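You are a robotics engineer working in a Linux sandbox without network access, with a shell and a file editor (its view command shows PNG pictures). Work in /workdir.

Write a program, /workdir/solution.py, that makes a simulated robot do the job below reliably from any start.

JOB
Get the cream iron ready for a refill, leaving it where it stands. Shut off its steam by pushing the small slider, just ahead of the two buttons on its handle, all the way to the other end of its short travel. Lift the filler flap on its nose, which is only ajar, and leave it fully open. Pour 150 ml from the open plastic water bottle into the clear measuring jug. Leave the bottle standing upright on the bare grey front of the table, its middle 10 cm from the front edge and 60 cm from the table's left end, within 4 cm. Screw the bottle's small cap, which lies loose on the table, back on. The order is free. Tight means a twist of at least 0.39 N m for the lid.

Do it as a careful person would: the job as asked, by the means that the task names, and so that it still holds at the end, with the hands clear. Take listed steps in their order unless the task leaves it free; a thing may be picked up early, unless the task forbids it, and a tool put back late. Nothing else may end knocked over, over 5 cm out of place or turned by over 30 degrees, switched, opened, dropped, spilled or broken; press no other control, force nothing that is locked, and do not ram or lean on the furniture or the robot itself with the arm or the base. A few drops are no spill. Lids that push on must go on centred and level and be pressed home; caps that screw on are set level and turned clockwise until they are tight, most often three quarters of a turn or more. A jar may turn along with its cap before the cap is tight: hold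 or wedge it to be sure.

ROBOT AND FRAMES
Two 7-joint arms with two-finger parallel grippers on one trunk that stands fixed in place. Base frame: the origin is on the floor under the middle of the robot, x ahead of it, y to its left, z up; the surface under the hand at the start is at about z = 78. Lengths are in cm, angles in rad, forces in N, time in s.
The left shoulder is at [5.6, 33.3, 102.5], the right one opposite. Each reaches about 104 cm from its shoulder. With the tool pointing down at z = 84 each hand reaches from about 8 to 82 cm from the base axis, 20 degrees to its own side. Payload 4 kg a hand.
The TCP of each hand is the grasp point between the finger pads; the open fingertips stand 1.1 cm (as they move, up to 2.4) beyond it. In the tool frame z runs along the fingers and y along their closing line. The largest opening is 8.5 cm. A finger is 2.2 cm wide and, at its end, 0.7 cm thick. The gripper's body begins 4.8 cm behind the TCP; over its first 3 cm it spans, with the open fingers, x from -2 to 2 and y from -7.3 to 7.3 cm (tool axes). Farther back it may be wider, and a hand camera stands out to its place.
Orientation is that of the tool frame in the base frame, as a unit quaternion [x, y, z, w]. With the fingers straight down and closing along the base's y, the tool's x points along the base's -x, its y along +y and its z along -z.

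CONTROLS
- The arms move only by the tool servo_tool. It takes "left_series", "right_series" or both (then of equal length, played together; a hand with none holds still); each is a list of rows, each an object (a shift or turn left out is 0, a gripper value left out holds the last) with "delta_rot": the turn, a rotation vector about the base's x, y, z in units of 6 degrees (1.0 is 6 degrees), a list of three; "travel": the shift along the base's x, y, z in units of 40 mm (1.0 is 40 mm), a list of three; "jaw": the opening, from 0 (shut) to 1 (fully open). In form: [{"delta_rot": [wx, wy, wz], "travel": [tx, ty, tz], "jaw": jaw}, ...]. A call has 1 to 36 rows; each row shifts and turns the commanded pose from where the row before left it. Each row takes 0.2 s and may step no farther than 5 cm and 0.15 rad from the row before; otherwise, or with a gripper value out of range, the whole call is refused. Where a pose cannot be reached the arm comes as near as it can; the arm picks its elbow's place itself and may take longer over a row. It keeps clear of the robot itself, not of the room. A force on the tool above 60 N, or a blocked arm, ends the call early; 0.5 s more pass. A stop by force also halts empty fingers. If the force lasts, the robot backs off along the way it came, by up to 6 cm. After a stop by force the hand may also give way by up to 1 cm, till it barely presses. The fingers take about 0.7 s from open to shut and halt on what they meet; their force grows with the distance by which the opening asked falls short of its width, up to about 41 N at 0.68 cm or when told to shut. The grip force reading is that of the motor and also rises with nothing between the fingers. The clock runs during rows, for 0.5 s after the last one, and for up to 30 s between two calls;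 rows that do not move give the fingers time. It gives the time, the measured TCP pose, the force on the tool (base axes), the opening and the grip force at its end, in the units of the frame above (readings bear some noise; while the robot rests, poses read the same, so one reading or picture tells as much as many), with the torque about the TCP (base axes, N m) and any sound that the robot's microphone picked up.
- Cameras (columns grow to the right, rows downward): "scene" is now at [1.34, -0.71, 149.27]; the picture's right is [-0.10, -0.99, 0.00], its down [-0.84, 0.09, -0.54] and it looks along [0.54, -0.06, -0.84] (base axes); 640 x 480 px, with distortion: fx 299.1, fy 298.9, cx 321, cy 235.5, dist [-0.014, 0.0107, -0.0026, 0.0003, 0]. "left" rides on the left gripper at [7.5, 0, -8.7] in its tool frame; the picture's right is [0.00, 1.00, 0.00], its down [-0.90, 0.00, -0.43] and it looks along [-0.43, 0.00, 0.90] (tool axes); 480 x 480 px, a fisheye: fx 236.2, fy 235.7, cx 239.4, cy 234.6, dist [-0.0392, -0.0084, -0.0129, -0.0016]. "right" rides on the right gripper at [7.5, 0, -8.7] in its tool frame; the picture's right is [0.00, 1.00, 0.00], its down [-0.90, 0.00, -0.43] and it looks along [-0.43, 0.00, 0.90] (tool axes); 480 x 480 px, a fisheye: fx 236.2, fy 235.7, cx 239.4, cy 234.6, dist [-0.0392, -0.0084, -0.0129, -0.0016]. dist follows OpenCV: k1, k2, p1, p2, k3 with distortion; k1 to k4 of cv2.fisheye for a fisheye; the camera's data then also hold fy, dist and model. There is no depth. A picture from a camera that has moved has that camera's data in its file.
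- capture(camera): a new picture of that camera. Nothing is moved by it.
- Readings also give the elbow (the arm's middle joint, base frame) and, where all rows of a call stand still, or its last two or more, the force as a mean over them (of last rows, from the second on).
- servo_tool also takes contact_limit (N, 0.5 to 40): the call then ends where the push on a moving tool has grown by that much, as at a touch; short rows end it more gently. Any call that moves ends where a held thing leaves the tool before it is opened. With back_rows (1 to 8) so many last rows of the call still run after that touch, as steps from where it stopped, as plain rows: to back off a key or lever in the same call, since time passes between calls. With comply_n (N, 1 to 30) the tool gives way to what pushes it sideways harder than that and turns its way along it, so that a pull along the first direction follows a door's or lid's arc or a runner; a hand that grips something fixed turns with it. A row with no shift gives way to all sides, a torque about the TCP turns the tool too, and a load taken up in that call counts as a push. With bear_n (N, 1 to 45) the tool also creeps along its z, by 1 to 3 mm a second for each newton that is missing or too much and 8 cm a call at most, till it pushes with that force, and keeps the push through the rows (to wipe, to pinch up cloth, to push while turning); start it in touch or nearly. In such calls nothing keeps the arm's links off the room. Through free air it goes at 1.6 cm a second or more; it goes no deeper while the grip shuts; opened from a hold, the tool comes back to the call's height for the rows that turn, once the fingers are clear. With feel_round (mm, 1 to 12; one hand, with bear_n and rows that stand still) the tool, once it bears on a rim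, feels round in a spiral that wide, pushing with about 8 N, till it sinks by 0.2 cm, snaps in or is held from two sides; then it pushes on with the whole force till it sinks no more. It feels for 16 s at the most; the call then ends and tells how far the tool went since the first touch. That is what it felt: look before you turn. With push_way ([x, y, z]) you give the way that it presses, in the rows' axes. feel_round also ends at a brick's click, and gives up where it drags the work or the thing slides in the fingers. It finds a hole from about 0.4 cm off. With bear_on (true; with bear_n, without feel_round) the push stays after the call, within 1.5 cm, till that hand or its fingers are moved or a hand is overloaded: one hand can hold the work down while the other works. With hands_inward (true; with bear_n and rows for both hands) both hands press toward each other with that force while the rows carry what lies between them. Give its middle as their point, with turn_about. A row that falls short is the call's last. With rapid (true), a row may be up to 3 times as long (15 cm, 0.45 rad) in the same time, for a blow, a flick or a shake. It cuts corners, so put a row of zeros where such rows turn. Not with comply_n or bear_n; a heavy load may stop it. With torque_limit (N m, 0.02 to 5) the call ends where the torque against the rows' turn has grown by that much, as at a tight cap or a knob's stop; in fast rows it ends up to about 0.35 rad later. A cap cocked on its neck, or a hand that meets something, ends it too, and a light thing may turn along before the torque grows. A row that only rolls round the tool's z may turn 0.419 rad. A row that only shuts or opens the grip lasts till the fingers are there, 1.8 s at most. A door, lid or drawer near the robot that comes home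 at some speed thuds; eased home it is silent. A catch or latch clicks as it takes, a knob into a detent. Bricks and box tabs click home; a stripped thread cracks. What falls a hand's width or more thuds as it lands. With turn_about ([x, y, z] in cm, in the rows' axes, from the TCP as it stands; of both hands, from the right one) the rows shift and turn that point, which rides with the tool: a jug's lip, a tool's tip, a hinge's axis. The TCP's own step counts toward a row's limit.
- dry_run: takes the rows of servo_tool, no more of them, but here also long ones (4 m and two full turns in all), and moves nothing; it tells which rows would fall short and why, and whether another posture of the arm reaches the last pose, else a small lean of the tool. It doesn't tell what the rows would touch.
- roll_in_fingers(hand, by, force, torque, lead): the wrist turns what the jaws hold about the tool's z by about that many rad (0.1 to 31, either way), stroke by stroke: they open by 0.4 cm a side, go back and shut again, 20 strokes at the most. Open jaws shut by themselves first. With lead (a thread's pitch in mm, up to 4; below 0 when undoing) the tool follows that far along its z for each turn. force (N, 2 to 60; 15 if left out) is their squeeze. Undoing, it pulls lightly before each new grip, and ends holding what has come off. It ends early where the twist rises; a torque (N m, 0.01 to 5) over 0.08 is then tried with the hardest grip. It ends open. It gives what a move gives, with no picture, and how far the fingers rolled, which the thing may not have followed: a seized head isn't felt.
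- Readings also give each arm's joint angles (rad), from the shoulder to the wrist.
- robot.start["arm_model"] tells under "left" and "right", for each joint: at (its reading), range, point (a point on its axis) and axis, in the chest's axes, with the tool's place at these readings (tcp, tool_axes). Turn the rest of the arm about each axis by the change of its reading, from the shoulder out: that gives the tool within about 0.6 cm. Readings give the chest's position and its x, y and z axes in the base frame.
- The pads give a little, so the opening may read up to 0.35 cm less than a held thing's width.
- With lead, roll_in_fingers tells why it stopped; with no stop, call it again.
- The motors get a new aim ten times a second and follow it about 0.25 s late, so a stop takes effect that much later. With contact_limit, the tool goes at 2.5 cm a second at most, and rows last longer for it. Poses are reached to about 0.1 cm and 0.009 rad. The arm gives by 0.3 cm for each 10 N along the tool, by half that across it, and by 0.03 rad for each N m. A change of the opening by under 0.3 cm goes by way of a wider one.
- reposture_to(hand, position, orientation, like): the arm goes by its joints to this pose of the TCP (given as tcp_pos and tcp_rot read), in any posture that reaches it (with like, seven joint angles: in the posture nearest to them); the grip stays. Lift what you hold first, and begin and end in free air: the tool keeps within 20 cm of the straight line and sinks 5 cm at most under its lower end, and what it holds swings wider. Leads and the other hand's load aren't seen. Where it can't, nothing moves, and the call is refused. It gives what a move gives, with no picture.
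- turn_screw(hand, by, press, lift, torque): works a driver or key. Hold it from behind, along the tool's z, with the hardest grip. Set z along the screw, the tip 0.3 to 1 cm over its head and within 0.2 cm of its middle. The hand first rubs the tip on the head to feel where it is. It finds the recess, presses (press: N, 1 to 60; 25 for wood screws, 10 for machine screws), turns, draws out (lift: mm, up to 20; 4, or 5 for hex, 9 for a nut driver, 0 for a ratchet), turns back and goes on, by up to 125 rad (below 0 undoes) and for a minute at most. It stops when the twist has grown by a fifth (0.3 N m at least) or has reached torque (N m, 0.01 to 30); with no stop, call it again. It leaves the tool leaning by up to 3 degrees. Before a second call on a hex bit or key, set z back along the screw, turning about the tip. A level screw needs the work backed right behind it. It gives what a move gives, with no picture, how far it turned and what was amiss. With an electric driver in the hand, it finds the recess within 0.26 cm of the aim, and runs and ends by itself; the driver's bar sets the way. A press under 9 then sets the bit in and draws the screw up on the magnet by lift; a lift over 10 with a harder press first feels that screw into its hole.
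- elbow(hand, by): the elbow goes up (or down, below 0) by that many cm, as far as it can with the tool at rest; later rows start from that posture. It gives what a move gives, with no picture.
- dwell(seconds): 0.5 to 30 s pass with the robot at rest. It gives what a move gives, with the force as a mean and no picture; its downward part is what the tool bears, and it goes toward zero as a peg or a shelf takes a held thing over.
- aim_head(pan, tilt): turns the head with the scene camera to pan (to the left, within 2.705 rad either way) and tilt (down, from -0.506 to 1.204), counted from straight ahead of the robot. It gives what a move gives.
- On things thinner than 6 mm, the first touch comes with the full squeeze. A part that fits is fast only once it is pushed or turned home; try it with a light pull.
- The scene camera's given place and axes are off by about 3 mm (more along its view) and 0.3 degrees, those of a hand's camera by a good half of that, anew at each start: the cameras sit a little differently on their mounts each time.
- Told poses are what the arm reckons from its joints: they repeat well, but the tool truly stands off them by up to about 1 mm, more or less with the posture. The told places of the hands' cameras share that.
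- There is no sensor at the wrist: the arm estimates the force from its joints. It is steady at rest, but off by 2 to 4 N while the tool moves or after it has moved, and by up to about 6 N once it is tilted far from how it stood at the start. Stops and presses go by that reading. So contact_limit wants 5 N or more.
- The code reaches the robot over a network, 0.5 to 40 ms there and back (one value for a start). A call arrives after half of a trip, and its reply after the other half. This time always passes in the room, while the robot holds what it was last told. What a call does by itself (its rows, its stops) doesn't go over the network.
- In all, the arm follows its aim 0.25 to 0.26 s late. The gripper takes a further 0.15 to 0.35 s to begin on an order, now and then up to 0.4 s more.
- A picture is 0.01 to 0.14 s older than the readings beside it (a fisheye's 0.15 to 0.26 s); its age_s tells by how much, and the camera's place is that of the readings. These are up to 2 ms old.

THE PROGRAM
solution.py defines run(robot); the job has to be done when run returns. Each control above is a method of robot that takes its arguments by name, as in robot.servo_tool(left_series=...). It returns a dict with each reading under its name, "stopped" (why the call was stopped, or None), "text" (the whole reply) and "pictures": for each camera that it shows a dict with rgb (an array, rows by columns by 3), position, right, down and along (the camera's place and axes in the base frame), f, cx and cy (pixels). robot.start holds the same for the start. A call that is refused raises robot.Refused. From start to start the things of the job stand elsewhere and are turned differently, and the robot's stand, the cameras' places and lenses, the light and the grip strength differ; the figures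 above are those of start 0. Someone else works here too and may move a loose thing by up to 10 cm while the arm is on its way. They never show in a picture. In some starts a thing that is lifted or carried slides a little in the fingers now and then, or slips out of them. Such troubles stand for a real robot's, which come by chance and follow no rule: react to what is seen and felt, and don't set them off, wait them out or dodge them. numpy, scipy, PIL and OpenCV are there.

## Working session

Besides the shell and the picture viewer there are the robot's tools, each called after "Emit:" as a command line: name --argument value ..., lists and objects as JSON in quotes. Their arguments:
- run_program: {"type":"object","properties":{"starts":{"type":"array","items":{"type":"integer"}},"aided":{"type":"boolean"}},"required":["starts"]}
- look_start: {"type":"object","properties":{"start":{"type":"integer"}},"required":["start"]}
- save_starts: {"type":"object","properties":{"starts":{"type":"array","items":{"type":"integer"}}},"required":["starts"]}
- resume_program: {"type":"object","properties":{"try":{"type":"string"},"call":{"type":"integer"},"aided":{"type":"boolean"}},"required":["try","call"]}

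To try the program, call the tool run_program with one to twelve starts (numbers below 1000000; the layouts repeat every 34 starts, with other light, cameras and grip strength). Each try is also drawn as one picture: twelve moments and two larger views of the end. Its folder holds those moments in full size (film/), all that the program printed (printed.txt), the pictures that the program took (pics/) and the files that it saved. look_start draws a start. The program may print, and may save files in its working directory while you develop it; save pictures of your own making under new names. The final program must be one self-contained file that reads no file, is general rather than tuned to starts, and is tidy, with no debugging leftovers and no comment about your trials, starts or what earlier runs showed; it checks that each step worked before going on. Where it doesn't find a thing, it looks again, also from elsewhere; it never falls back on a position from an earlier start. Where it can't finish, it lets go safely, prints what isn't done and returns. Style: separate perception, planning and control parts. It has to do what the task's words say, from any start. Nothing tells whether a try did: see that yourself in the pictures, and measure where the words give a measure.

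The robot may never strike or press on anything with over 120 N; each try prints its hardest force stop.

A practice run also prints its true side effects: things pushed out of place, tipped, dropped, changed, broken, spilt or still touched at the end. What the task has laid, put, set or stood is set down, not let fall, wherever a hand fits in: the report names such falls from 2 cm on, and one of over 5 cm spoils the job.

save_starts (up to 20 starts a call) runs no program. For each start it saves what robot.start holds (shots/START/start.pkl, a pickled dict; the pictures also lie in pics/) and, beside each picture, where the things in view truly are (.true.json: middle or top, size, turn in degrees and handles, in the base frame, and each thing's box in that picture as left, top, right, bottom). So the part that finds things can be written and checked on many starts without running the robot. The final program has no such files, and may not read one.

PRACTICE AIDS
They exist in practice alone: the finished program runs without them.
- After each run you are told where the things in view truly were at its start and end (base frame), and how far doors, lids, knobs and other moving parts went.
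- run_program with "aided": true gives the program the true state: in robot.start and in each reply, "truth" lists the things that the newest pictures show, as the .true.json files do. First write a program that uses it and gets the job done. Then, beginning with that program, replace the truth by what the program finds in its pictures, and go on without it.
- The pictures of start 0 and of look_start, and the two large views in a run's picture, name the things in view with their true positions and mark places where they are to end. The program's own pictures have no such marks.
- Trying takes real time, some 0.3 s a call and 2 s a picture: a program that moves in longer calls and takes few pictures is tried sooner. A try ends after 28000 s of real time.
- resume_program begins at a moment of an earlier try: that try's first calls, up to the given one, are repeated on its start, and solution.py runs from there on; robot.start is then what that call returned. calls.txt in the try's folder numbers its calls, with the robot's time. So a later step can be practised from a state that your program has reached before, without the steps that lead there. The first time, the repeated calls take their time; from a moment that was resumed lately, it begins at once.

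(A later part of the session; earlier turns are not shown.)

```bash
cd /workdir; ls runs | tail -20; cat runs/022_start223/log.txt | cut -c1-220 | head -200
```

```text
020_start210
020_start211
021_start212
021_start213
021_start214
021_start215
021_start216
021_start217
021_start218
021_start219
021_start220
021_start221
021_start222
021_start223
022_start200
022_start211
022_start213
022_start216
022_start222
022_start223
[   2.1     4] p000_scene survey<_sv2 B([52.4, 11.8, 88.6], 0, '') J([50.1, -11.3, 85.2], 0, 96.0) C([39.0, 22.0, 78.6], 0, '') filler flap=20.0
[   2.1     5]    find_mount [ 7.63  0.01 -8.97] score 0.16/0.09 
[   2.1     5] p001_left survey<_sv2
[   2.1     6]    find_mount [ 7.76 -0.08 -9.1 ] score 0.16/0.09 
[   2.1     6] p002_right survey<_sv2
[   2.1     6] PLAN left ['park_stage'] 500 0.1s (1, {'heading': -0.1})
[   9.3    14] repost l 0 [ 38.01  42.   122.  ] w 8.53 F [-0.3  0.8 -1.3] q [-0.2 -0.2  0.2  1.5 -0.1  1.5  0.5] 
[   9.3    14] PLAN right ['park_stage'] 500 0.1s (1, {'heading': 0.1})
[  15.9    23] repost r 0 [ 37.99 -42.   121.99] w 8.53 F [0.1 2.3 0.4] q [-0.4 -0.2 -0.   1.5 -0.2  1.5  0.5] 
[  16.9    27] p003_scene vantages<survey<_sv2
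[  16.9    29] p004_left vantages<survey<_sv2 steam slider=0.8
[  16.9    30] p005_right vantages<survey<_sv2
[  16.9    30]    find_bottle [52.59 12.02 78.  ] score 0.71/0.5 
[  16.9    31]    find_jug [ 50.22 -12.48  78.  ] score 0.68/0.42 
[  16.9    31]    find_handle 1.650 score 1.03/1.0 
[  16.9    31]    find_cap [39.34 22.27 78.  ] score 0.73/0.42 
[  16.9    31]    find_iron Iron([80.05  1.89 91.5 ],27.1) score 0.81/0.35 
[  16.9    31] FAULT all vantages
[  16.9    33] p006_scene vantages<_sv2
[  16.9    34] p007_left vantages<_sv2
[  16.9    35] p008_right vantages<_sv2
[  16.9    35]    find_bottle [52.59 12.02 78.  ] score 0.71/0.5 
[  16.9    35]    find_jug [ 50.22 -12.42  78.  ] score 0.68/0.42 
[  16.9    36]    find_cap [39.34 22.27 78.  ] score 0.73/0.42 
[  16.9    36] VANT [52.59 12.02 78.  ] [ 50.22 -12.42  78.  ] [39.34 22.27 78.  ]
[  21.7    40] p009_scene vantages<_sv2
[  23.1    41]    find_bottle [52.28 12.02 78.  ] score 0.73/0.5 
[  23.1    41]    find_jug [ 49.97 -12.48  78.  ] score 0.48/0.42 
[  23.1    42]    find_cap [39.34 22.39 78.  ] score 0.77/0.42 
[  23.1    42] VANT [52.28 12.02 78.  ] [ 49.97 -12.48  78.  ] [39.34 22.39 78.  ]
[  25.8    47] p010_scene vantages<_sv2
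[  27.2    49]    find_bottle [52.97 12.02 78.  ] score 0.72/0.5 
[  27.2    49]    find_jug [ 50.53 -12.61  78.  ] score 0.43/0.42 
[  27.2    49]    find_cap [39.81 22.45 78.  ] score 0.76/0.42 
[  27.2    49] VANT [52.97 12.02 78.  ] [ 50.53 -12.61  78.  ] [39.81 22.45 78.  ]
[  27.2    49] PLAN left ['look_stage'] 500 0.2s (0, {'aside': -0.05, 'pitch': 1.14, 'distance': 52.75})
[  29.6    53] repost l 0 [ 46.69  21.37 119.7 ] w 8.53 F [-0.7 -0.9  1.1] q [ 0.1 -0.  -0.2  1.5 -0.1  1.2  0.1] 
[  30.6    55] p011_left look_out<vantages<_sv2
[  30.6    56] PLAN left ['park_stage'] 500 0.1s (0, {'heading': 0.1})
[  32.4    58] repost l 0 [ 38.02  42.   122.02] w 8.53 F [-0.9 -0.4  0.2] q [-0.2 -0.2  0.1  1.5 -0.   1.5  0.2] 
[  32.4    58]    find_bottle [52.78 12.02 78.  ] score 0.66/0.5 
[  32.4    58]    find_jug [ 50.47 -12.86  78.  ] score 0.55/0.42 
[  32.4    58]    find_cap [39.25 22.02 78.  ] score 0.70/0.42 
[  32.4    58] VANT [52.78 12.02 78.  ] [ 50.47 -12.86  78.  ] [39.25 22.02 78.  ]
[  32.4    58] PLAN right ['look_stage'] 500 0.1s (0, {'aside': 0.06, 'pitch': 1.14, 'distance': 51.98})
[  34.7    62] repost r 0 [ 46.07 -25.03 118.95] w 8.53 F [0.4 0.1 0.3] q [-0.2 -0.1 -0.3  1.6 -0.1  1.2  0.2] 
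[  35.7    64] p012_right look_out<vantages<_sv2
[  35.7    64] PLAN right ['park_stage'] 500 0.2s (0, {'heading': -0.09})
[  37.5    66] repost r 0 [ 37.93 -42.02 122.04] w 8.53 F [0.5 1.7 0.2] q [-0.4 -0.2 -0.   1.5 -0.1  1.5  0.3] 
[  37.5    66]    find_bottle [52.28 12.2  78.  ] score 0.74/0.5 
[  37.5    66]    find_jug [ 50.22 -12.67  78.  ] score 0.74/0.42 
[  37.5    67]    find_cap [38.93 22.67 78.  ] score 0.76/0.42 
[  37.5    67] VANT [52.28 12.2  78.  ] [ 50.22 -12.67  78.  ] [38.93 22.67 78.  ]
[  37.5    67] PLAN left ['look_stage'] 500 0.2s (0, {'aside': -0.02, 'pitch': 0.96, 'distance': 55.0})
[  40.4    70] repost l 0 [ 41.23   2.47 120.84] w 8.53 F [-0.2 -0.5 -0.3] q [ 0.3 -0.1 -0.4  1.6 -0.1  1.   0.1] 
[  41.4    73] p013_left look_out<vantages<_sv2
[  41.4    73] PLAN left ['park_stage'] 500 0.2s (0, {'heading': 0.1})
[  44.1    75] repost l 0 [ 37.96  42.05 121.98] w 8.53 F [ 0.  -0.5  2. ] q [-0.2 -0.2  0.1  1.5 -0.   1.5  0.2] 
[  44.1    76]    find_bottle [52.72 11.7  78.  ] score 0.73/0.5 
[  44.1    76]    find_jug [ 50.34 -12.92  78.  ] score 0.56/0.42 
[  44.1    76]    find_cap [39.25 21.95 78.  ] score 0.76/0.42 
[  44.1    76] VANT [52.72 11.7  78.  ] [ 50.34 -12.92  78.  ] [39.25 21.95 78.  ]
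[  44.1    80] PLAN left ['fetch_stage', 'pour_stage', 'stand_stage'] 500 2.3s (44, {'heading': -1.41, 'turn': -0.38, 'bend': -3.48, 'way': 1.54, 'apart': 16.79, 'goal_turn': -0.04, 'goal_bend': 1.17, 'goal_x': -0.08, 'g
[  44.1    80]        leg [ 50.5  24.7 110. ] [-0.8  0.6 -0.4  1.8  2.  -1.5 -0.8]
[  44.1    80]        leg [50.8 22.8 90. ] [-0.7  1.1 -0.3  1.8  2.  -1.3 -0.4]
[  44.1    80]        leg [52.6 12.  88.5] [-0.5  1.1 -0.4  1.9  1.8 -1.1 -0.3]
[  44.1    80]        leg [52.6 12.  91. ] [-0.5  1.1 -0.4  1.9  1.8 -1.1 -0.3]
[  44.1    80]        leg [40.7  4.1 91. ] [-0.4  1.1 -0.5  2.1  1.8 -1.  -0.1]
[  44.1    80]        leg [33.9 -8.5 91. ] [-0.1  1.1 -0.6  2.1  1.6 -0.9 -0. ]
[  44.1    80]        leg [38.8 -9.7 95.6] [-0.   1.  -0.5  1.8  1.9 -1.1 -1.6]
[  44.1    80]        leg [38.5 -9.6 97.3] [-0.   1.  -0.5  1.8  1.9 -1.2 -2.1]
[  44.1    80]        leg [38.8 -9.7 95.6] [-0.   1.  -0.5  1.8  1.9 -1.1 -1.6]
[  44.1    80]        leg [33.9 -8.5 91. ] [-0.1  1.1 -0.7  2.1  1.6 -0.9 -0. ]
[  44.1    80]        leg [33.9 -8.5 91. ] [-0.1  1.1 -0.7  2.1  1.6 -0.9 -0. ]
[  44.1    80]        leg [34.2 -3.5 91. ] [-0.2  1.1 -0.6  2.1  1.8 -0.9 -0.1]
[  44.1    80]        leg [36.7  0.9 91. ] [-0.3  1.1 -0.5  2.   2.  -1.  -0.3]
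[  44.1    80]        leg [36.7  0.9 88.5] [-0.3  1.1 -0.5  2.   2.  -1.  -0.2]
[  44.1    80]        leg [39.3 11.5 90. ] [-0.5  1.1 -0.4  1.9  2.2 -1.2 -0.4]
[  44.1    80]        leg [ 39.8  13.4 110. ] [-0.6  0.6 -0.5  1.9  2.2 -1.5 -0.8]
[  44.1    83] PLAN right ['fetch_stage', 'pour_stage', 'stand_stage'] 500 2.0s (452, {'heading': -0.03, 'turn': -0.07, 'bend': -15.99, 'way': -0.69, 'apart': 14.48, 'goal_turn': 1.6, 'goal_bend': -15.18, 'goal_x': -0.39
[  44.1    83]        leg [ 39.7  12.4 110. ] [ 1.1  0.7 -0.6  1.7 -1.4 -1.8  0.8]
[  44.1    83]        leg [41.7 12.3 90. ] [ 1.1  1.1 -0.5  1.8 -1.3 -1.8  0.4]
[  44.1    83]        leg [52.6 12.  88.5] [ 1.   1.1 -0.4  1.7 -1.1 -1.6  0.5]
[  44.1    83]        leg [52.6 12.  91. ] [ 1.   1.1 -0.4  1.7 -1.1 -1.6  0.5]
[  44.1    83]        leg [34.3 15.5 91. ] [ 1.3  1.1 -0.5  1.6 -1.4 -1.9  0.5]
[  44.1    83]        leg [40.  -2.2 91. ] [ 1.1  1.1 -0.5  2.2 -1.5 -1.9  0. ]
[  44.1    83]        leg [41.9 -4.2 95.6] [-0.1  0.4 -1.1  2.3 -1.5 -0.5  0.2]
[  44.1    83]        leg [41.7 -4.  97.3] [-0.6  0.6 -1.4  2.2 -2.  -0.3  0.8]
[  44.1    83]        leg [41.9 -4.2 95.6] [ 0.   0.3 -0.9  2.3 -1.5 -0.4  0.2]
[  44.1    83]        leg [40.  -2.2 91. ] [ 1.1  1.  -0.5  2.2 -1.5 -1.8  0. ]
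[  44.1    83]        leg [40.  -2.2 91. ] [ 1.1  1.  -0.5  2.2 -1.5 -1.8  0. ]
[  44.1    83]        leg [47.7 11.  91. ] [ 0.8  1.  -0.1  2.3 -0.2 -1.6  0.1]
[  44.1    83]        leg [36.4  0.7 91. ] [ 0.4  1.   0.4  2.4  1.4 -1.8  0.1]
[  44.1    83]        leg [36.4  0.7 88.5] [ 0.4  1.1  0.3  2.4  1.3 -1.8  0.2]
[  44.1    83]        leg [ 35.6 -10.2  90. ] [ 0.1  1.1  0.5  2.4  1.7 -1.8  0.3]
[  44.1    83]        leg [ 35.5 -12.2 110. ] [ 0.2  0.4  0.7  2.3  1.9 -1.9 -0.4]
[  52.4    90] repost l 0 [ 60.64  60.71 125.96] w 8.53 F [-2.   1.8  1.1] q [-0.3  0.1  0.   1.6  0.6  0.5 -0.1] 
[  55.9    95] repost l 0 [ 74.18  44.46 119.41] w 8.53 F [0.7 3.8 2.1] q [-0.6  0.4 -0.2  1.7  1.4 -0.5 -0.5] 
[  59.5    99] repost l 0 [ 50.47  24.65 110.04] w 8.53 F [ 4.1  0.8 -3.5] q [-0.7  0.6 -0.3  1.8  2.  -1.5 -0.8] 
[  60.5   101] p014_left bottle_near<grasp_bottle<take_bottle<pour_water
[  60.5   101]    find_bottle [52.4  11.64 78.  ] score 0.81/0.5 
[  63.6   106] servo_ l 12 [50.74 22.8  89.96] w 8.53 F [-0.3  0.1 -1.5] q [-0.7  1.1 -0.3  1.8  2.  -1.3 -0.4] 
[  64.6   109] p015_left bottle_near<grasp_bottle<take_bottle<pour_water
[  64.6   109]    find_bottle [52.4 11.7 78. ] score 0.83/0.5 
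[  67.8   113] servo_ l 13 [52.38 11.75 88.48] w 8.53 F [1.6 0.3 0.9] q [-0.5  1.1 -0.4  1.9  1.8 -1.1 -0.2] 
[  68.8   115] p016_left close_on_bottle<grasp_bottle<take_bottle<pour_water
[  68.8   115]    find_ring [52.32 11.76 98.1 ] score 0.69/0.3 
[  70.7   117] servo_ l 1 [52.42 11.76 88.49] w 6.05 F [ 1.3  0.  -0.4] q [-0.5  1.1 -0.4  1.9  1.8 -1.1 -0.2] 
[  71.7   121] p017_left held_bottle<_held2<check_grip<lift_bottle B([52.5, 11.7, 88.7], 0, '')
[  71.7   121]    find_ring [-0.1   0.03 20.08] score 0.69/0.3 
[  71.7   121]    grip foot [  0.19   0.03 -10.37] lean -0.83
[  73.4   124] servo_ l 5 [52.5  11.56 90.9 ] w 6.05 F [ 1.7 -1.4 -7.3] q [-0.5  1.  -0.4  1.9  1.8 -1.1 -0.3] 
[  74.4   126] p018_left held_bottle<_held2<check_grip<lift_bottle B([52.6, 11.6, 91.1], 1, '')
[  74.4   127]    find_ring [-0.08  0.03 20.1 ] score 0.69/0.3 
[  74.4   127]    grip foot [  0.21   0.03 -10.35] lean -0.82
[  76.1   130] p019_left held_bottle<_held2<check_grip<measure_water
[  76.1   130]    find_ring [-0.08  0.02 20.09] score 0.69/0.3 
[  76.1   130]    grip foot [  0.21   0.02 -10.36] lean -0.82
[  76.1   131]    find_level 13.920 score 1.17/0.55 
[  77.8   134] p020_left held_bottle<_held2<check_grip<measure_water
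[  77.8   135]    find_ring [-0.08  0.02 20.1 ] score 0.69/0.3 
[  77.8   135]    grip foot [  0.17   0.02 -10.35] lean -0.7
[  77.8   135]    find_level 13.920 score 1.20/0.55 
[  77.8   135] VOLUME 417.7
[  77.8   136] p021_scene jug_moved<_jm2<approach_jug
[  77.8   137] p022_left jug_moved<_jm2<approach_jug
[  77.8   138] p023_right jug_moved<_jm2<approach_jug
[  77.8   138]    find_jug [ 50.28 -12.48  78.  ] score 0.67/0.25 
[  77.8   141] PLAN left ['pour_stage', 'stand_stage'] 500 2.6s (38, {'turn': -0.21, 'bend': -3.11, 'way': 1.52, 'apart': 16.86, 'goal_turn': 0.01, 'goal_bend': 0.28, 'goal_x': -0.11, 'goal_y': 0.01})
[  77.8   141]        leg [52.5 11.6 90.8] [-0.5  1.  -0.4  1.9  1.8 -1.1 -0.3]
[  77.8   141]        leg [40.6  2.4 90.8] [-0.4  1.  -0.5  2.2  1.6 -1.   0.1]
[  77.8   141]        leg [ 33.4 -10.8  90.8] [-0.   1.1 -0.6  2.3  1.2 -0.9  0.3]
[  77.8   141]        leg [ 38.4 -11.3  95.5] [-0.2  1.1 -0.8  1.9  1.8 -0.8 -1.5]
[  77.8   141]        leg [ 38.1 -11.2  97.3] [-0.1  1.1 -0.7  1.9  1.8 -0.9 -2. ]
[  77.8   141]        leg [ 38.4 -11.3  95.5] [-0.2  1.1 -0.8  1.9  1.8 -0.8 -1.5]
[  77.8   141]        leg [ 33.4 -10.8  90.8] [-0.1  1.1 -0.7  2.3  1.2 -0.8  0.4]
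[  77.8   141]        leg [ 33.4 -10.8  90.8] [-0.1  1.1 -0.7  2.3  1.2 -0.8  0.4]
[  77.8   141]        leg [34.7 -4.9 90.8] [-0.3  1.1 -0.7  2.3  1.4 -0.8  0.2]
[  77.8   141]        leg [36.6  0.8 90.8] [-0.4  1.1 -0.6  2.3  1.6 -0.9  0.1]
[  77.8   141]        leg [36.6  0.8 88.3] [-0.4  1.2 -0.6  2.2  1.6 -0.9  0.1]
[  77.8   141]        leg [37.1 11.6 90. ] [-0.6  1.1 -0.5  2.2  2.  -1.  -0.1]
[  77.8   141]        leg [ 37.1  13.6 110. ] [-0.8  0.5 -0.6  2.1  2.  -1.4 -0.6]
[  83.5   150] servo_ l 10 [40.63  2.45 90.91] w 6.32 F [ 3.5  1.2 -2.1] q [-0.4  1.  -0.5  2.2  1.6 -1.   0.1] 
[  84.5   154] p024_left held_bottle<_held2<check_grip<carry B([40.9, 3.6, 88.8], 19, '')
[  84.5   154]    find_ring [-0.12 -0.03 18.  ] score 0.13/0.3 REJECTED
[  84.5   154] PRINT While pouring the water: the bottle is not seen between the fingers.
[  84.5   155] p025_left held_bottle<_held2<check_grip<put_bottle_down
[  84.5   156]    find_ring [ 0.06  0.06 17.96] score 0.14/0.3 REJECTED
[  86.0   158] servo_ l 4 [40.49  2.3  90.88] w 6.32 F [ 1.4 -0.3 -5.5] q [-0.4  1.1 -0.5  2.2  1.6 -1.   0.1] stopped in row 3 (left hand): the force on the tool changed by as much as was asked; the commanded pose now l
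[  87.2   160] servo_ l 1 [40.59  2.41 90.9 ] w 8.53 F [ 1.7  0.3 -3.7] q [-0.4  1.1 -0.5  2.2  1.6 -1.   0.1] 
[  87.2   160] PRINT While letting go: the left hand did not arrive (stopped in row 3 (left hand): the force on the tool changed by as much as was asked; the commanded pose now lies on the row's line, as far along as the
[  87.2   160] PLAN left ['withdraw_stage'] 500 0.6s (1, {'back': 10.12, 'x': 0.21, 'y': -0.03, 'height': 110.0})
[  87.2   160]        leg [40.  12.4 92.4] [-0.6  1.  -0.4  2.2  1.9 -1.1 -0.1]
[  87.2   160]        leg [ 40.2  12.4 110. ] [-0.7  0.5 -0.5  2.1  1.9 -1.4 -0.6]
[  90.5   178] servo_ l 11 [40.01 12.5  92.35] w 8.53 F [ 1.4 -1.7 -3.2] q [-0.6  1.  -0.4  2.2  1.9 -1.1 -0.1] 
[  94.8   240] servo_ l 19 [ 40.22  12.34 110.04] w 8.53 F [ 1.  -1.7 -3.8] q [-0.7  0.5 -0.5  2.1  1.9 -1.4 -0.6] 
[  94.8   240] PLAN left ['park_stage'] 500 0.1s (1, {'heading': -0.09})
[  98.1   275] repost l 0 [ 41.74  26.87 115.06] w 8.53 F [ 0.9 -0.7 -3.2] q [-1.1  0.1 -0.6  1.8  2.3 -1.5 -1.5] 
[ 101.3   309] repost l 0 [ 38.03  42.03 121.98] w 8.53 F [-0.8 -0.6  0.9] q [-1.5 -0.2 -0.7  1.5  2.7 -1.6 -2.3] 
[ 103.3   345] p026_scene vantages<survey<_sv2 B([33.1, -3.3, 81.1], 90, '')
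[ 103.3   357] p027_left vantages<survey<_sv2
[ 103.3   368] p028_right vantages<survey<_sv2
[ 103.3   368]    find_bottle [59.09 -7.67 78.  ] score 0.55/0.5 
[ 103.3   368]    find_jug [ 50.22 -12.55  78.  ] score 0.66/0.42 
[ 103.3   368]    find_handle 1.650 score 1.05/1.0 
[ 103.3   369]    find_cap [39.25 22.17 78.  ] score 0.70/0.42 
[ 103.3   369]    find_iron Iron([79.98  1.77 91.5 ],28.6) score 0.82/0.35 
[ 103.3   369] PLAN left ['fetch_stage', 'pour_stage', 'stand_stage'] 500 0.8s None
[ 103.3   370] PLAN right ['fetch_stage', 'pour_stage', 'stand_stage'] 500 0.7s None
[ 103.3   372] PLAN left ['fetch_stage', 'pour_stage', 'stand_stage'] 1500 2.2s None
[ 103.3   374] PLAN right ['fetch_stage', 'pour_stage', 'stand_stage'] 1500 1.9s None
[ 103.3   376] PLAN left ['fetch_stage', 'pour_stage', 'stand_stage'] 1500 2.2s None
[ 103.3   378] PLAN right ['fetch_stage', 'pour_stage', 'stand_stage'] 1500 1.9s None
[ 103.3   379] PLAN left ['fetch_stage', 'stand_stage'] 500 0.8s None
[ 103.3   380] PLAN right ['fetch_stage', 'stand_stage'] 500 0.7s None
[ 103.3   382] PLAN left ['fetch_stage', 'stand_stage'] 1500 2.3s None
[ 103.3   384] PLAN right ['fetch_stage', 'stand_stage'] 1500 2.1s None
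[ 103.3   387] PLAN left ['fetch_stage', 'stand_stage'] 1500 2.5s None
[ 103.3   389] PLAN right ['fetch_stage', 'stand_stage'] 1500 2.1s None
[ 103.3   389] PRINT While pouring the water: no arm can take the bottle.
[ 126.7   531] p029_scene vantages<survey<_sv2
[ 126.7   535] p030_left vantages<survey<_sv2
[ 126.7   537] p031_right vantages<survey<_sv2
[ 126.7   537]    find_bottle [59.03 -7.92 78.  ] score 0.54/0.5 
[ 126.7   538]    find_jug [ 50.28 -12.55  78.  ] score 0.67/0.42 
[ 126.7   538]    find_handle 1.650 score 1.06/1.0 
[ 126.7   538]    find_cap [39.28 22.17 78.  ] score 0.70/0.42 
[ 126.7   538]    find_iron Iron([79.98  1.77 91.5 ],28.6) score 0.82/0.35 
[ 126.7   539] PLAN left ['fetch_stage', 'pour_stage', 'stand_stage'] 500 0.9s None
[ 126.7   540] PLAN right ['fetch_stage', 'pour_stage', 'stand_stage'] 500 0.8s None
[ 126.7   542] PLAN left ['fetch_stage', 'pour_stage', 'stand_stage'] 1500 2.5s None
[ 126.7   545] PLAN right ['fetch_stage', 'pour_stage', 'stand_stage'] 1500 2.2s None
[ 126.7   547] PLAN left ['fetch_stage', 'pour_stage', 'stand_stage'] 1500 2.5s None
[ 126.7   549] PLAN right ['fetch_stage', 'pour_stage', 'stand_stage'] 1500 2.1s None
[ 126.7   550] PLAN left ['fetch_stage', 'stand_stage'] 500 0.9s None
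[ 126.7   551] PLAN right ['fetch_stage', 'stand_stage'] 500 0.8s None
[ 126.7   553] PLAN left ['fetch_stage', 'stand_stage'] 1500 2.5s None
[ 126.7   556] PLAN right ['fetch_stage', 'stand_stage'] 1500 2.2s None
[ 126.7   558] PLAN left ['fetch_stage', 'stand_stage'] 1500 2.6s None
[ 126.7   560] PLAN right ['fetch_stage', 'stand_stage'] 1500 2.3s None
```

```bash
cd /workdir; cat src/f_job.py; cat exp/hide.py
```

```text
class Eyes:
    """The cameras, with the true places of those on the hands."""

    def __init__(self, control):
        self.control = control
        self.mounts = dict.fromkeys(HANDS)

    def look(self, camera):
        picture = self.control.picture(camera)
        if camera not in HANDS:
            return View(picture)
        tcp, tool = self.control.pose(camera)
        if self.mounts[camera] is None and self.control.opening(camera) > 8.4:
            self.mounts[camera] = find_mount(View(picture), tcp, tool)
        return View(picture, None if self.mounts[camera] is None else tcp + tool @ self.mounts[camera])

    def look_all(self):
        return [self.look(camera) for camera in ("scene",) + HANDS]

    def held_bottle(self, hand, last):
        """How the bottle now sits in the hand, and the hand's view as if the bottle stood upright at the origin."""
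        view, frame, grip = self.look(hand), Grip.nominal().frame, GRIP_HEIGHT * UP
        tcp, tool = self.control.pose(hand)
        view = view.carried(frame @ tool.T, tcp, grip)
        found = find_held_bottle(view.unsqueezed(), grip + frame @ last.foot, turn_between(last.frame, frame)[1])
        if found is None:
            raise StepFailed("the bottle is not seen between the fingers")
        foot, lean = found
        righting = rotation(vec(0, -lean, 0))
        return Grip((foot - grip) @ frame, righting @ frame), view.carried(righting, foot, np.zeros(3)).unsqueezed()

    def held_cap(self, hand, *others):
        """The foot of the cap in a hand that points down, as that hand's camera and the others see it."""
        views = [self.look(camera) for camera in (hand,) + others]
        foot = find_raised_cap(views, self.control.pose(hand)[0] - CAP_DROP * UP, 0.15)
        if foot is None or abs(self.control.opening(hand) - 2 * CAP_RADIUS) > 0.4:
            raise StepFailed("the cap does not sit level between the fingers")
        return foot


class Mover:
    """Plans in the known scene and takes the arms to the plans' beginnings."""

    FAIR_COST = 90.0

    def __init__(self, control, scene):
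        self.control, self.scene, self.rng = control, scene, np.random.default_rng(0)

    def body(self, hand, posture):
        centres, radii = self.control.arms[hand].spheres(posture[None])
        return balls(centres[0], radii + 0.5)

    def planner(self, hand, more=()):
        arms, other = self.control.arms, OTHER[hand]
        robot = [("robot", self.body(other, self.control.posture(other))),
                 ("robot", cylinder(arms[other].shoulder, 7, 110)), ("robot", cylinder(arms[hand].shoulder, 5.5, 92))]
        obstacles = self.scene.obstacles() + robot + list(more)
        return Planner(arms[hand], obstacles, self.scene.clutter(), self.control.posture(hand), self.rng)

    def best(self, routes, hint=None, from_here=False):
        """The best plan for any of the (hand, route) pairs, or None. The search widens while the plans are poor."""
        plans = []
        for count in (500, 1500, 1500):
            for hand, route in routes:
                plan = self.planner(hand).search(route, self.control.pose(hand) if from_here else None, hint, count)
                plans += [plan] if plan else []
            if any(plan.cost < self.FAIR_COST for plan in plans):
                break
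        return min(plans, key=lambda plan: plan.cost, default=None)

    def onward(self, hand, route, hint=None):
        """A plan from where the hand stands."""
        plan = self.best([(hand, route)], hint, from_here=True)
        if plan is None:
            raise StepFailed(f"there is no clear route on for the {hand} hand")
        return plan

    def begin(self, plan):
        for detour in (0.0, 0.4, 0.7, 1.0, 1.4):
            way = plan and self.planner(plan.hand).way_to(plan.postures[0], detour)
            if way and self.control.swing(plan.hand, way):
                return plan
        raise StepFailed("there is no clear route to the work")

    def follow(self, hand, legs, **options):
        for leg in legs:
            pos, rot = self.control.pose(hand)
            if norm(leg.pos - pos) > 0.1 or norm(turn_between(rot, leg.rot)) > 0.01:
                self.control.move(hand, leg.pos, leg.rot, **options)

    def park(self, hand):
        """Takes an empty hand out of the clutter and to its place at the side."""
        if norm(self.control.pose(hand)[0] - PARK[hand]) > 3:
            if self.planner(hand).headroom(self.control.posture(hand)[None])[0] < 0:
                self.follow(hand, self.onward(hand, [withdraw_stage(self.control.opening(hand))]).parts[0], speed=8)
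            self.begin(self.best([(hand, [park_stage(hand)])]))
        if self.control.opening(hand) < 8.3:
            self.control.set_jaw(hand, 8.5)


# ======================================================================================
# The job
# ======================================================================================

class Job:
    """The steps of the job. Each checks itself, and is begun afresh from a new survey where it fails."""

    ATTEMPTS = 5

    def __init__(self, robot):
        self.control = Controller(robot)
        self.eyes = Eyes(self.control)
        self.scene = Scene()
        self.mover = Mover(self.control, self.scene)
        self.surveyed = False
        self.bottle_hand = self.cap_hand = self.grip = None
        self.first_volume = None
        self.cap_way = []
        self.poured = self.seated = self.capped = False

    def run(self):
        steps = [("pouring the water", self.pour_water), ("standing the bottle in its place", self.place_bottle),
                 ("screwing the cap on", self.cap_bottle), ("shutting off the steam", self.shut_steam),
                 ("opening the filler flap", self.open_flap), ("leaving the bottle in its place", self.check_bottle)]
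        undone = [name for name, step in steps if not self.attempt(name, step)]
        print("Not done: " + "; ".join(undone) if undone else "The job is done.")

    def attempt(self, name, step):
        for _ in range(self.ATTEMPTS):
            try:
                if not self.surveyed:
                    self.survey()
                step()
                return True
            except StepFailed as failure:
                print(f"While {name}: {failure}.")
                self.let_go()
        return False

    def let_go(self):
        """Sets down what the hands hold and takes them away."""
        self.surveyed = False
        for action in (self.put_cap_down, self.put_bottle_down, *(partial(self.mover.park, hand) for hand in HANDS)):
            try:
                action()
            except StepFailed as failure:
                print(f"While letting go: {failure}.")

    # ------------------------------------------------------------------------------ looking

    def vantages(self):
        """Views of the table: from the resting robot, then with the head turned, then from the hands."""
        yield self.eyes.look_all()
        for pan in (0.5, -0.5):
            self.control.aim_head(pan)
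            view = self.eyes.look("scene")
            self.control.aim_head(0.0)
            yield [view]
        for hand, right in (("left", 40), ("right", 85), ("left", 65)):
            views = self.look_out(hand, self.scene.frame().spot(22, right))
            if views:
                yield views

    def look_out(self, hand, target):
        """Takes an empty hand out to look past the other arm at the target, and back; gives its view, if any."""
        screen = self.mover.body(OTHER[hand], self.control.posture(OTHER[hand]))
        heading = heading_of(target - self.control.arms[hand].shoulder)
        plan = self.mover.best([(hand, [look_stage(target, heading, screen)])])
        if plan is None:
            return []
        self.mover.begin(plan)
        view = self.eyes.look(hand)
        self.mover.park(hand)
        return [view]

    def survey(self):
        """Finds the table and the things on it afresh."""
        scene = self.scene
        self.control.aim_head(0.0)
        scene.table = scene.table or find_table(self.eyes.look_all()[:1])
        for hand in HANDS:
            self.mover.park(hand)
        scene.bottle = scene.jug = scene.handle = scene.cap = scene.iron = None
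        seen = []
        for views in self.vantages():
            if not seen or scene.table is None:
                scene.table = find_table(views[:1]) or scene.table
            seen += views
            if scene.table is None:
                continue
            front = scene.table.front_area()
            if scene.bottle is None:
                scene.bottle = find_bottle(views, front)
            if scene.jug is None:
                scene.jug = find_jug(views, front)
            if scene.jug is not None and scene.handle is None:
                scene.handle = find_handle(seen, scene.jug)
            if scene.cap is None and not self.seated:
                scene.cap = find_cap(views, front)
            scene.iron = scene.iron or find_iron(views, scene.table.back_area())
            if not self.missing("bottle", "jug", "handle", "iron") and (self.seated or scene.cap is not None):
                break
        self.surveyed = True

    def missing(self, *names):
        return [name for name in ("table",) + names if getattr(self.scene, name) is None]

    def need(self, *names):
        if self.missing(*names):
            raise StepFailed("not found: the " + ", the ".join(self.missing(*names)))

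    @staticmethod
    def confirmed(name, found, expected, within):
        if found is None or norm(flat(found - expected)) > within:
            raise StepFailed(f"the {name} is not where it was")
        return found

    # ------------------------------------------------------------------------------- bottle

    def bottle_near(self, hand, expected, within):
        """The foot of the standing bottle as that hand sees it, which has to be near the expected place."""
        return self.confirmed("bottle", find_bottle([self.eyes.look(hand)], (expected, (12, 12))), expected, within)

    def grasp_bottle(self, plan, height=GRIP_HEIGHT):
        """Closes in on the bottle, looking at it at each stop, and grips it."""
        hand, heading, scene = self.mover.begin(plan).hand, plan.choice["heading"], self.scene
        planned = scene.bottle
        self.bottle_near(hand, planned, 3.5)
        for _ in range(3):
            self.mover.follow(hand, fetch_legs(scene.bottle, heading, height)[1:2])
            last, scene.bottle = scene.bottle, self.bottle_near(hand, planned, 3.0)
            if norm(scene.bottle - last) < 0.7:
                break
        self.close_on_bottle(hand, heading, height)

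    def close_on_bottle(self, hand, heading, height=GRIP_HEIGHT):
        foot = self.scene.bottle
        self.mover.follow(hand, fetch_legs(foot, heading, height)[2:], speed=8)
        self.confirmed("bottle", find_ring(self.eyes.look(hand), foot + RING_HEIGHT * UP, [1.5, 1.5, 0.3]), foot, 1.2)
        self.bottle_hand, self.grip = hand, Grip.nominal(height)
        self.control.set_jaw(hand, 0)
        if not self.holds_bottle():
            raise StepFailed("the grip missed the bottle")

    def check_grip(self):
        """Measures the grip anew; gives the view of the bottle in its own axes."""
        self.grip, view = self.eyes.held_bottle(self.bottle_hand, self.grip)
        return view

    def bottle_stand(self):
        return self.grip.stand(*self.control.pose(self.bottle_hand))

    def holds_bottle(self):
        return abs(self.control.opening(self.bottle_hand) - 2 * BOTTLE_RADIUS) < 0.8

    def hold_upright(self, height, **options):
        """Rights the held bottle where it is, with its foot that high above the table."""
        foot, heading = self.bottle_stand()
        leg = self.grip.leg(hovering(foot, TABLE_TOP + height), heading)
        self.mover.follow(self.bottle_hand, [leg], speed=5, **options)

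    def carry(self, legs):
        """Follows legs with the upright bottle, and makes up for its sliding in the fingers."""
        planned = self.grip
        for leg in legs:
            self.mover.follow(self.bottle_hand, [self.grip.leg(*planned.stand(leg.pos, leg.rot))], speed=14)
            self.check_grip()

    def take_bottle(self, *stages):
        """Grips and lifts the bottle in a way that suits the stages to come; gives the plan, or None."""
        self.need("bottle", "jug", "iron")
        route = [fetch_stage(self.scene.bottle)] + [stage(self.scene, Grip.nominal()) for stage in stages]
        plan = self.mover.best([(hand, route) for hand in HANDS])
        if plan:
            self.grasp_bottle(plan)
            self.lift_bottle()
        return plan

    def lift_bottle(self):
        self.check_grip()
        self.hold_upright(CARRY)
        self.check_grip()

    def mend_grip(self):
        """Stands a bottle that has slid far in the fingers on the table, and grips it anew."""
        for _ in range(3):
            if not self.grip.has_slid():
                return
            hand, heading = self.bottle_hand, self.bottle_stand()[1]
            self.lower_bottle()
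            self.close_on_bottle(hand, heading)
            self.lift_bottle()
        raise StepFailed("the bottle keeps sliding in the fingers")

    def lower_bottle(self):
        hand = self.bottle_hand
        self.hold_upright(0.7, contact_limit=15)
        for _ in range(3):
            height = self.bottle_stand()[0][2] - TABLE_TOP
            if height < 0.3 and self.control.creep(hand, -(height + 0.5) * UP, 6) or height < -0.4:
                break
            self.control.creep(hand, -(height - 0.2) * UP, 6)
        self.release_bottle()

    def release_bottle(self):
        self.scene.bottle = hovering(self.bottle_stand()[0], TABLE_TOP)
        self.control.set_jaw(self.bottle_hand, 8.5)
        self.bottle_hand = None

    def leave_bottle(self, hand):
        """Backs the open hand off and sees that the bottle stands."""
        pos, rot = self.control.pose(hand)
        legs = fetch_legs(self.scene.bottle, heading_of(rot[:, 2]), pos[2] - TABLE_TOP)
        self.mover.follow(hand, legs[1:2], speed=8)
        self.scene.bottle = self.bottle_near(hand, self.scene.bottle, 1.5)
        self.mover.follow(hand, legs[:1])

    def stand_bottle(self, hint=None):
        """Carries the held bottle to the goal and leaves it there."""
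        hand = self.bottle_hand
        self.carry(self.mover.onward(hand, [stand_stage(self.scene, self.grip)], hint).parts[0][:3])
        self.lower_bottle()
        self.leave_bottle(hand)
        self.mover.park(hand)

    def put_bottle_down(self):
        """Stands a held bottle on the table where it is."""
        if self.bottle_hand is None:
            return
        try:
            if self.holds_bottle() and self.bottle_stand()[0][2] > TABLE_TOP + 0.25:
                with suppress(StepFailed):
                    self.check_grip()
< truncated lines 336-342 >
...    return norm(self.scene.bottle - self.scene.goal()) < 2.9

    def move_bottle(self):
        plan = self.take_bottle(stand_stage)
        if plan is None:
            raise StepFailed("no arm can take the bottle")
        self.stand_bottle(plan.choice)

    def place_bottle(self):
        self.need("bottle")
        if not self.at_goal():
            self.move_bottle()
            if not self.at_goal():
                raise StepFailed("the bottle stands off its place")

    def check_bottle(self):
        self.survey()
        self.place_bottle()

    # -------------------------------------------------------------------------------- water

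    def pour_water(self):
        if self.poured:
            return
        plan = self.take_bottle(pour_stage, stand_stage)
        if plan is None:
            self.move_bottle()
            plan = self.take_bottle(pour_stage, stand_stage)
        if plan is None:
            raise StepFailed("no arm can bring the bottle over the jug")
        volume = self.measure_water()
        self.first_volume = self.first_volume or volume
        target = self.first_volume - POUR_VOLUME
        plan = self.approach_jug(plan.choice)
        flow = Flow(plan.choice["way"])
        for _ in range(8):
            if volume - target < POUR_SLACK:
                break
            if self.tip_bottle(plan.choice["way"], flow.plan_tilt(volume, volume - target), flow):
                volume = self.measure_water()
                flow.learn(volume)
            else:
                plan = self.approach_jug(plan.choice)
        else:
            raise StepFailed("too little water has run")
        self.poured = True
        print(f"Poured about {self.first_volume - volume:.0f} ml.")
        self.stand_bottle(plan.choice)

    def measure_water(self):
        """The volume in the held bottle, once two looks agree on it."""
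        last = None
        for _ in range(6):
            self.mend_grip()
            self.hold_upright(CARRY)
            self.control.wait(1.0)
            view = self.check_grip()
            level = None if self.grip.has_slid() else find_level(view, np.zeros(3), 5.0, 17.0)
            if level is not None and last is not None and abs(level - last) < 0.11:
                return volume_below((level + last) / 2)
            last = level
        raise StepFailed("the water's level cannot be made out")

    def jug_moved(self):
        """Looks whether the jug has left its place. Where the arm hides it, the free hand goes to look."""
        last, views = self.scene.jug, []
        for look in (self.eyes.look_all, partial(self.look_out, OTHER[self.bottle_hand], last)):
            views += look()
            found = find_jug(views, (last, (13, 13)), 0.25)
            if found is not None and norm(found - last) < 1.3:
                return False
            found = find_jug(views, (last, (13, 13)))
            if found is not None:
                self.scene.jug, self.scene.handle = found, find_handle(views, found)
                return True
        raise StepFailed("the jug is not seen")

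    def approach_jug(self, hint):
        self.jug_moved()
        for _ in range(3):
            route = [pour_stage(self.scene, self.grip), stand_stage(self.scene, self.grip)]
            plan = self.mover.onward(self.bottle_hand, route, hint)
            for leg in plan.parts[0][1:3]:
                self.carry([leg])
                if self.jug_moved():
                    break
            else:
                return plan
        raise StepFailed("the jug does not stay in its place")

    def tip_bottle(self, way, tilt, flow):
        """Tilts the bottle over the jug for a while and rights it beside the jug; tells whether it could pour."""
        self.mend_grip()
        hand, jug = self.bottle_hand, self.scene.jug
        foot, heading = self.bottle_stand()

        def tilted(angle):
            return tilted_leg(self.grip, jug, heading, heading + way, angle)
        try:
            self.mover.follow(hand, [tilted(READY_TILT)], speed=10)
            self.check_grip()
            if self.jug_moved() or self.grip.has_slid():
                return False
            self.mover.follow(hand, [tilted(READY_TILT), tilted(tilt)], speed=3, turn_speed=0.15)
            self.control.wait(flow.plan_hold(self.grip.tilt(self.control.pose(hand)[1])))
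            return True
        finally:
            if self.holds_bottle():
                self.mover.follow(hand, [tilted(READY_TILT)], speed=8)
                self.control.wait(1.0)
                self.mover.follow(hand, [self.grip.leg(foot, heading)], speed=10)

    # ---------------------------------------------------------------------------------- cap

    def plan_capping(self):
        """Plans for the hand that holds the bottle and for the one that turns the cap."""
        scene, found = self.scene, []
        for holder in HANDS:
            hold = self.mover.planner(holder).search([fetch_stage(scene.bottle, HOLD_HEIGHT)])
            if hold:
                planner = self.mover.planner(OTHER[holder], [("holder", self.mover.body(holder, hold.postures[-1]))])
                first = hover_stage(scene.bottle) if self.seated else pick_stage(scene.cap, planner.arm.shoulder)
                bring = planner.search([first, screw_stage(scene.bottle)])
                found += [(hold, bring)] if bring else []
        if not found:
            raise StepFailed("the arms cannot hold the bottle and reach its neck")
        return min(found, key=lambda plans: plans[0].cost + plans[1].cost)

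    def pick_cap(self, plan):
        hand, scene = self.mover.begin(plan).hand, self.scene
        rot = downward(plan.choice["heading"])
        for height, opening in ((9.0, 8.5), (CAP_DROP + 3.0, 5.0), (CAP_DROP, 5.0)):
            found = find_cap([self.eyes.look(hand)], (scene.cap, (12, 12) if height > CAP_DROP else (2, 2)), 0.33)
            scene.cap = self.confirmed("cap", found, scene.cap, 3.0 if height > CAP_DROP else 0.8)
            if abs(self.control.opening(hand) - opening) > 0.5:
                self.control.set_jaw(hand, opening)
            self.control.move(hand, scene.cap + height * UP, rot, speed=2 * height)
        self.cap_hand, self.cap_way = hand, [Leg(scene.cap + (CAP_DROP + 1.5) * UP, rot)]
        self.control.set_jaw(hand, 0)
        self.mover.follow(hand, self.cap_way, speed=5)
        self.eyes.held_cap(hand)
        for leg in [Leg(scene.cap + 9 * UP, rot)] + plan.parts[1][:2]:
            self.mover.follow(hand, [leg])
            self.cap_way.append(leg)

    def put_cap_down(self):
        """Leaves a held cap on the neck if it sits there, or else lays it back where it was taken."""
        hand, self.cap_hand = self.cap_hand, None
        if hand is None:
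            return
        try:
            if not self.seated and self.control.opening(hand) > 1.0:
                self.lay_cap_back(hand)
        finally:
            self.control.set_jaw(hand, 5.0)

    def lay_cap_back(self, hand):
        """Takes the cap back the way that it came, once the other hand is out of that."""
        self.mover.follow(hand, self.cap_way[-1:], speed=6)
        self.put_bottle_down()
        self.mover.park(OTHER[hand])
        self.mover.follow(hand, self.cap_way[::-1])
        self.control.creep(hand, -1.7 * UP, 6)

    def find_rim(self):
        """The middle of the steadied bottle's rim, seen by both hands."""
        views = self.eyes.look(self.cap_hand), self.eyes.look(self.bottle_hand)
        ring = find_neck(*views, self.bottle_stand()[0] + RING_HEIGHT * UP)
        if ring is None:
            raise StepFailed("the bottle's neck is not seen")
        return ring + (BOTTLE_HEIGHT - RING_HEIGHT) * UP

    def seat_cap(self):
        """Sets the held cap onto the neck of the steadied bottle until it sinks, and starts it on the thread."""
        hand = self.cap_hand
        rot = downward(heading_of(self.control.pose(hand)[1][:, 0]))
        for _ in range(4):
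            self.control.move(hand, self.bottle_stand()[0] + (BOTTLE_HEIGHT + CAP_DROP + 4.0) * UP, rot, speed=6)
            rim = self.find_rim()
            self.control.move(hand, rim + (CAP_DROP + 1.1) * UP, rot, speed=4)
            foot = self.eyes.held_cap(hand, self.bottle_hand)
            touch = self.control.pose(hand)[0] + rim - foot
            self.control.move(hand, touch + 0.3 * UP, rot, speed=3)
            for options in ({}, {"feel_round": 5}):
                self.control.press(hand, CAP_PRESS, **options)
                if self.control.pose(hand)[0][2] < touch[2] - 0.3:
                    self.seated, self.scene.cap = True, None
                    self.control.press(hand, CAP_PRESS, -CAP_TURN, torque_limit=0.3)
                    return
        raise StepFailed("the cap does not go onto the neck")

    def find_seated_cap(self):
        views = [self.eyes.look(hand) for hand in HANDS]
        foot = find_raised_cap(views, self.bottle_stand()[0] + (BOTTLE_HEIGHT - 0.7) * UP, 0.22)
        if foot is None:
            raise StepFailed("the cap is not seen on the neck")
        return foot

    def regrip_cap(self, hand):
        foot = self.find_seated_cap()
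        self.cap_hand = hand
        self.control.set_jaw(hand, 5.0)
        self.control.move(hand, foot + CAP_DROP * UP, speed=4)

    def tighten_cap(self):
        """Rolls the cap until it resists, then lifts the hand and sees that the cap has come down."""
        hand = self.cap_hand
        for _ in range(3):
            stopped = self.control.screw(hand, 8.0, 1.5 * TIGHT)
            if stopped:
                break
        if not stopped or "torque" not in stopped:
            raise StepFailed(f"the cap did not come tight ({stopped})")
        self.control.move(hand, self.control.pose(hand)[0] + 7 * UP, speed=8)
        if self.find_seated_cap()[2] > TABLE_TOP + BOTTLE_HEIGHT - 0.6:
            raise StepFailed("the cap has not come down on its thread")
        self.cap_hand, self.capped = None, True

    def cap_bottle(self):
        if self.capped:
            return
        self.need("bottle", "jug", "iron", *(() if self.seated else ("cap",)))
        hold, bring = self.plan_capping()
        if self.seated:
            self.mover.begin(bring)
        else:
            self.pick_cap(bring)
        route = [fetch_stage(self.scene.bottle, HOLD_HEIGHT)]
        self.grasp_bottle(self.mover.best([(hold.hand, route)], hold.choice), HOLD_HEIGHT)
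        if self.seated:
            self.regrip_cap(bring.hand)
        else:
            self.seat_cap()
        self.tighten_cap()
        self.release_bottle()
        self.leave_bottle(hold.hand)
        for hand in (hold.hand, bring.hand):
            self.mover.park(hand)

    # --------------------------------------------------------------------------------- iron

    def inspect_iron(self):
        """Finds the iron's nose closely, from above its handle; gives the hand, its pitch and its view."""
        self.need("iron")
        plan = self.mover.begin(self.mover.best([(hand, [slider_stage(self.scene.iron)]) for hand in HANDS]))
        pitch = plan.choice["pitch"]
        for index, reach in ((0, 4.0), (1, 1.0)):
            self.mover.follow(plan.hand, [slider_legs(self.scene.iron, pitch, 0)[index]])
            view = self.look_at_nose(plan.hand, reach)
        return plan.hand, pitch, view

    def look_at_nose(self, hand, reach):
        view = self.eyes.look(hand)
        iron = find_nose([view], self.scene.iron, reach) or find_nose([view], self.scene.iron, reach, BUTTONS)
        if iron is None:
            raise StepFailed("the iron's nose is not where it was")
        self.scene.iron = iron
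        return view

    def shut_steam(self):
        hand, pitch, view = self.inspect_iron()
        for push in (0.9, 1.05, 1.2, None):
            travel = slider_travel(view, self.scene.iron)
            if travel is not None and travel > SLIDER_TRAVEL - 0.1:
                break
            if push is None:
                raise StepFailed("the slider is not seen at its front end")
            _, look, over, behind, pushed = slider_legs(self.scene.iron, pitch, push)
            self.control.set_jaw(hand, 0)
            self.mover.follow(hand, [over], speed=8)
            self.mover.follow(hand, [behind], speed=3)
            self.control.creep(hand, pushed.pos - behind.pos, 12)
            self.control.move(hand, self.control.pose(hand)[0] + self.scene.iron.way(2 * SLIDER_UP), speed=3)
            self.mover.follow(hand, [look], speed=8)
            self.control.set_jaw(hand, 8.5)
            view = self.look_at_nose(hand, 1.0)
        self.mover.follow(hand, slider_legs(self.scene.iron, pitch, 0)[:1])
        self.mover.park(hand)

    def open_flap(self):
        if not self.scene.iron or not self.scene.iron.exact:
            hand, pitch, _ = self.inspect_iron()
            self.mover.follow(hand, slider_legs(self.scene.iron, pitch, 0)[:1])
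            self.mover.park(hand)
        iron = self.scene.iron
        routes = [(hand, [flap_stage(iron, side)]) for hand in HANDS for side in (1, -1)]
        plan = self.mover.begin(self.mover.best(routes))
        hand, legs = plan.hand, plan.parts[0]
        side = np.sign((legs[1].pos - iron.origin) @ iron.way(vec(0, 1, 0)))
        self.mover.follow(hand, legs[1:2])
        for last in (51, 54, 57, None):
            slope = flap_slope(self.eyes.look(hand), iron)
            if slope is not None and slope > FLAP_OPEN - deg(3):
                break
            if slope is None or last is None:
                raise StepFailed("the flap is not seen open")
            legs = flap_legs(iron, side, plan.choice["pitch"], plan.choice["aside"], last)
            self.control.set_jaw(hand, 0)
            self.mover.follow(hand, legs[2:3], speed=8)
            self.mover.follow(hand, legs[3:-1], speed=4)
            self.mover.follow(hand, legs[-1:], speed=8)
            self.control.set_jaw(hand, 8.5)
        self.mover.follow(hand, legs[:1])
        self.mover.park(hand)


def run(robot):
    Job(robot).run()

# ---- dev only: the first look at the jug shows nothing on some calls, and the survey goes through all its vantages once
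_jm = Job.jug_moved; _H = {"n": 0, "s": 0}
def _jm2(self):
    _H["n"] += 1
    if _H["n"] in (3, 4):
        real = self.eyes.look_all
        def blind():
            views = real()[:1]; views[0].rgb = np.full_like(views[0].rgb, 100); return views
        self.eyes.look_all = blind; _log("FAULT hide jug")
        try: return _jm(self)
        finally: del self.eyes.look_all
    return _jm(self)
Job.jug_moved = _jm2
_sv = Job.survey
def _sv2(self):
    _sv(self); _H["s"] += 1
    if _H["s"] == 1:
        _log("FAULT all vantages")
        for views in self.vantages(): _log("VANT", find_bottle(views, self.scene.table.front_area()), find_jug(views, self.scene.table.front_area()), find_cap(views, self.scene.table.front_area()))
Job.survey = _sv2
```

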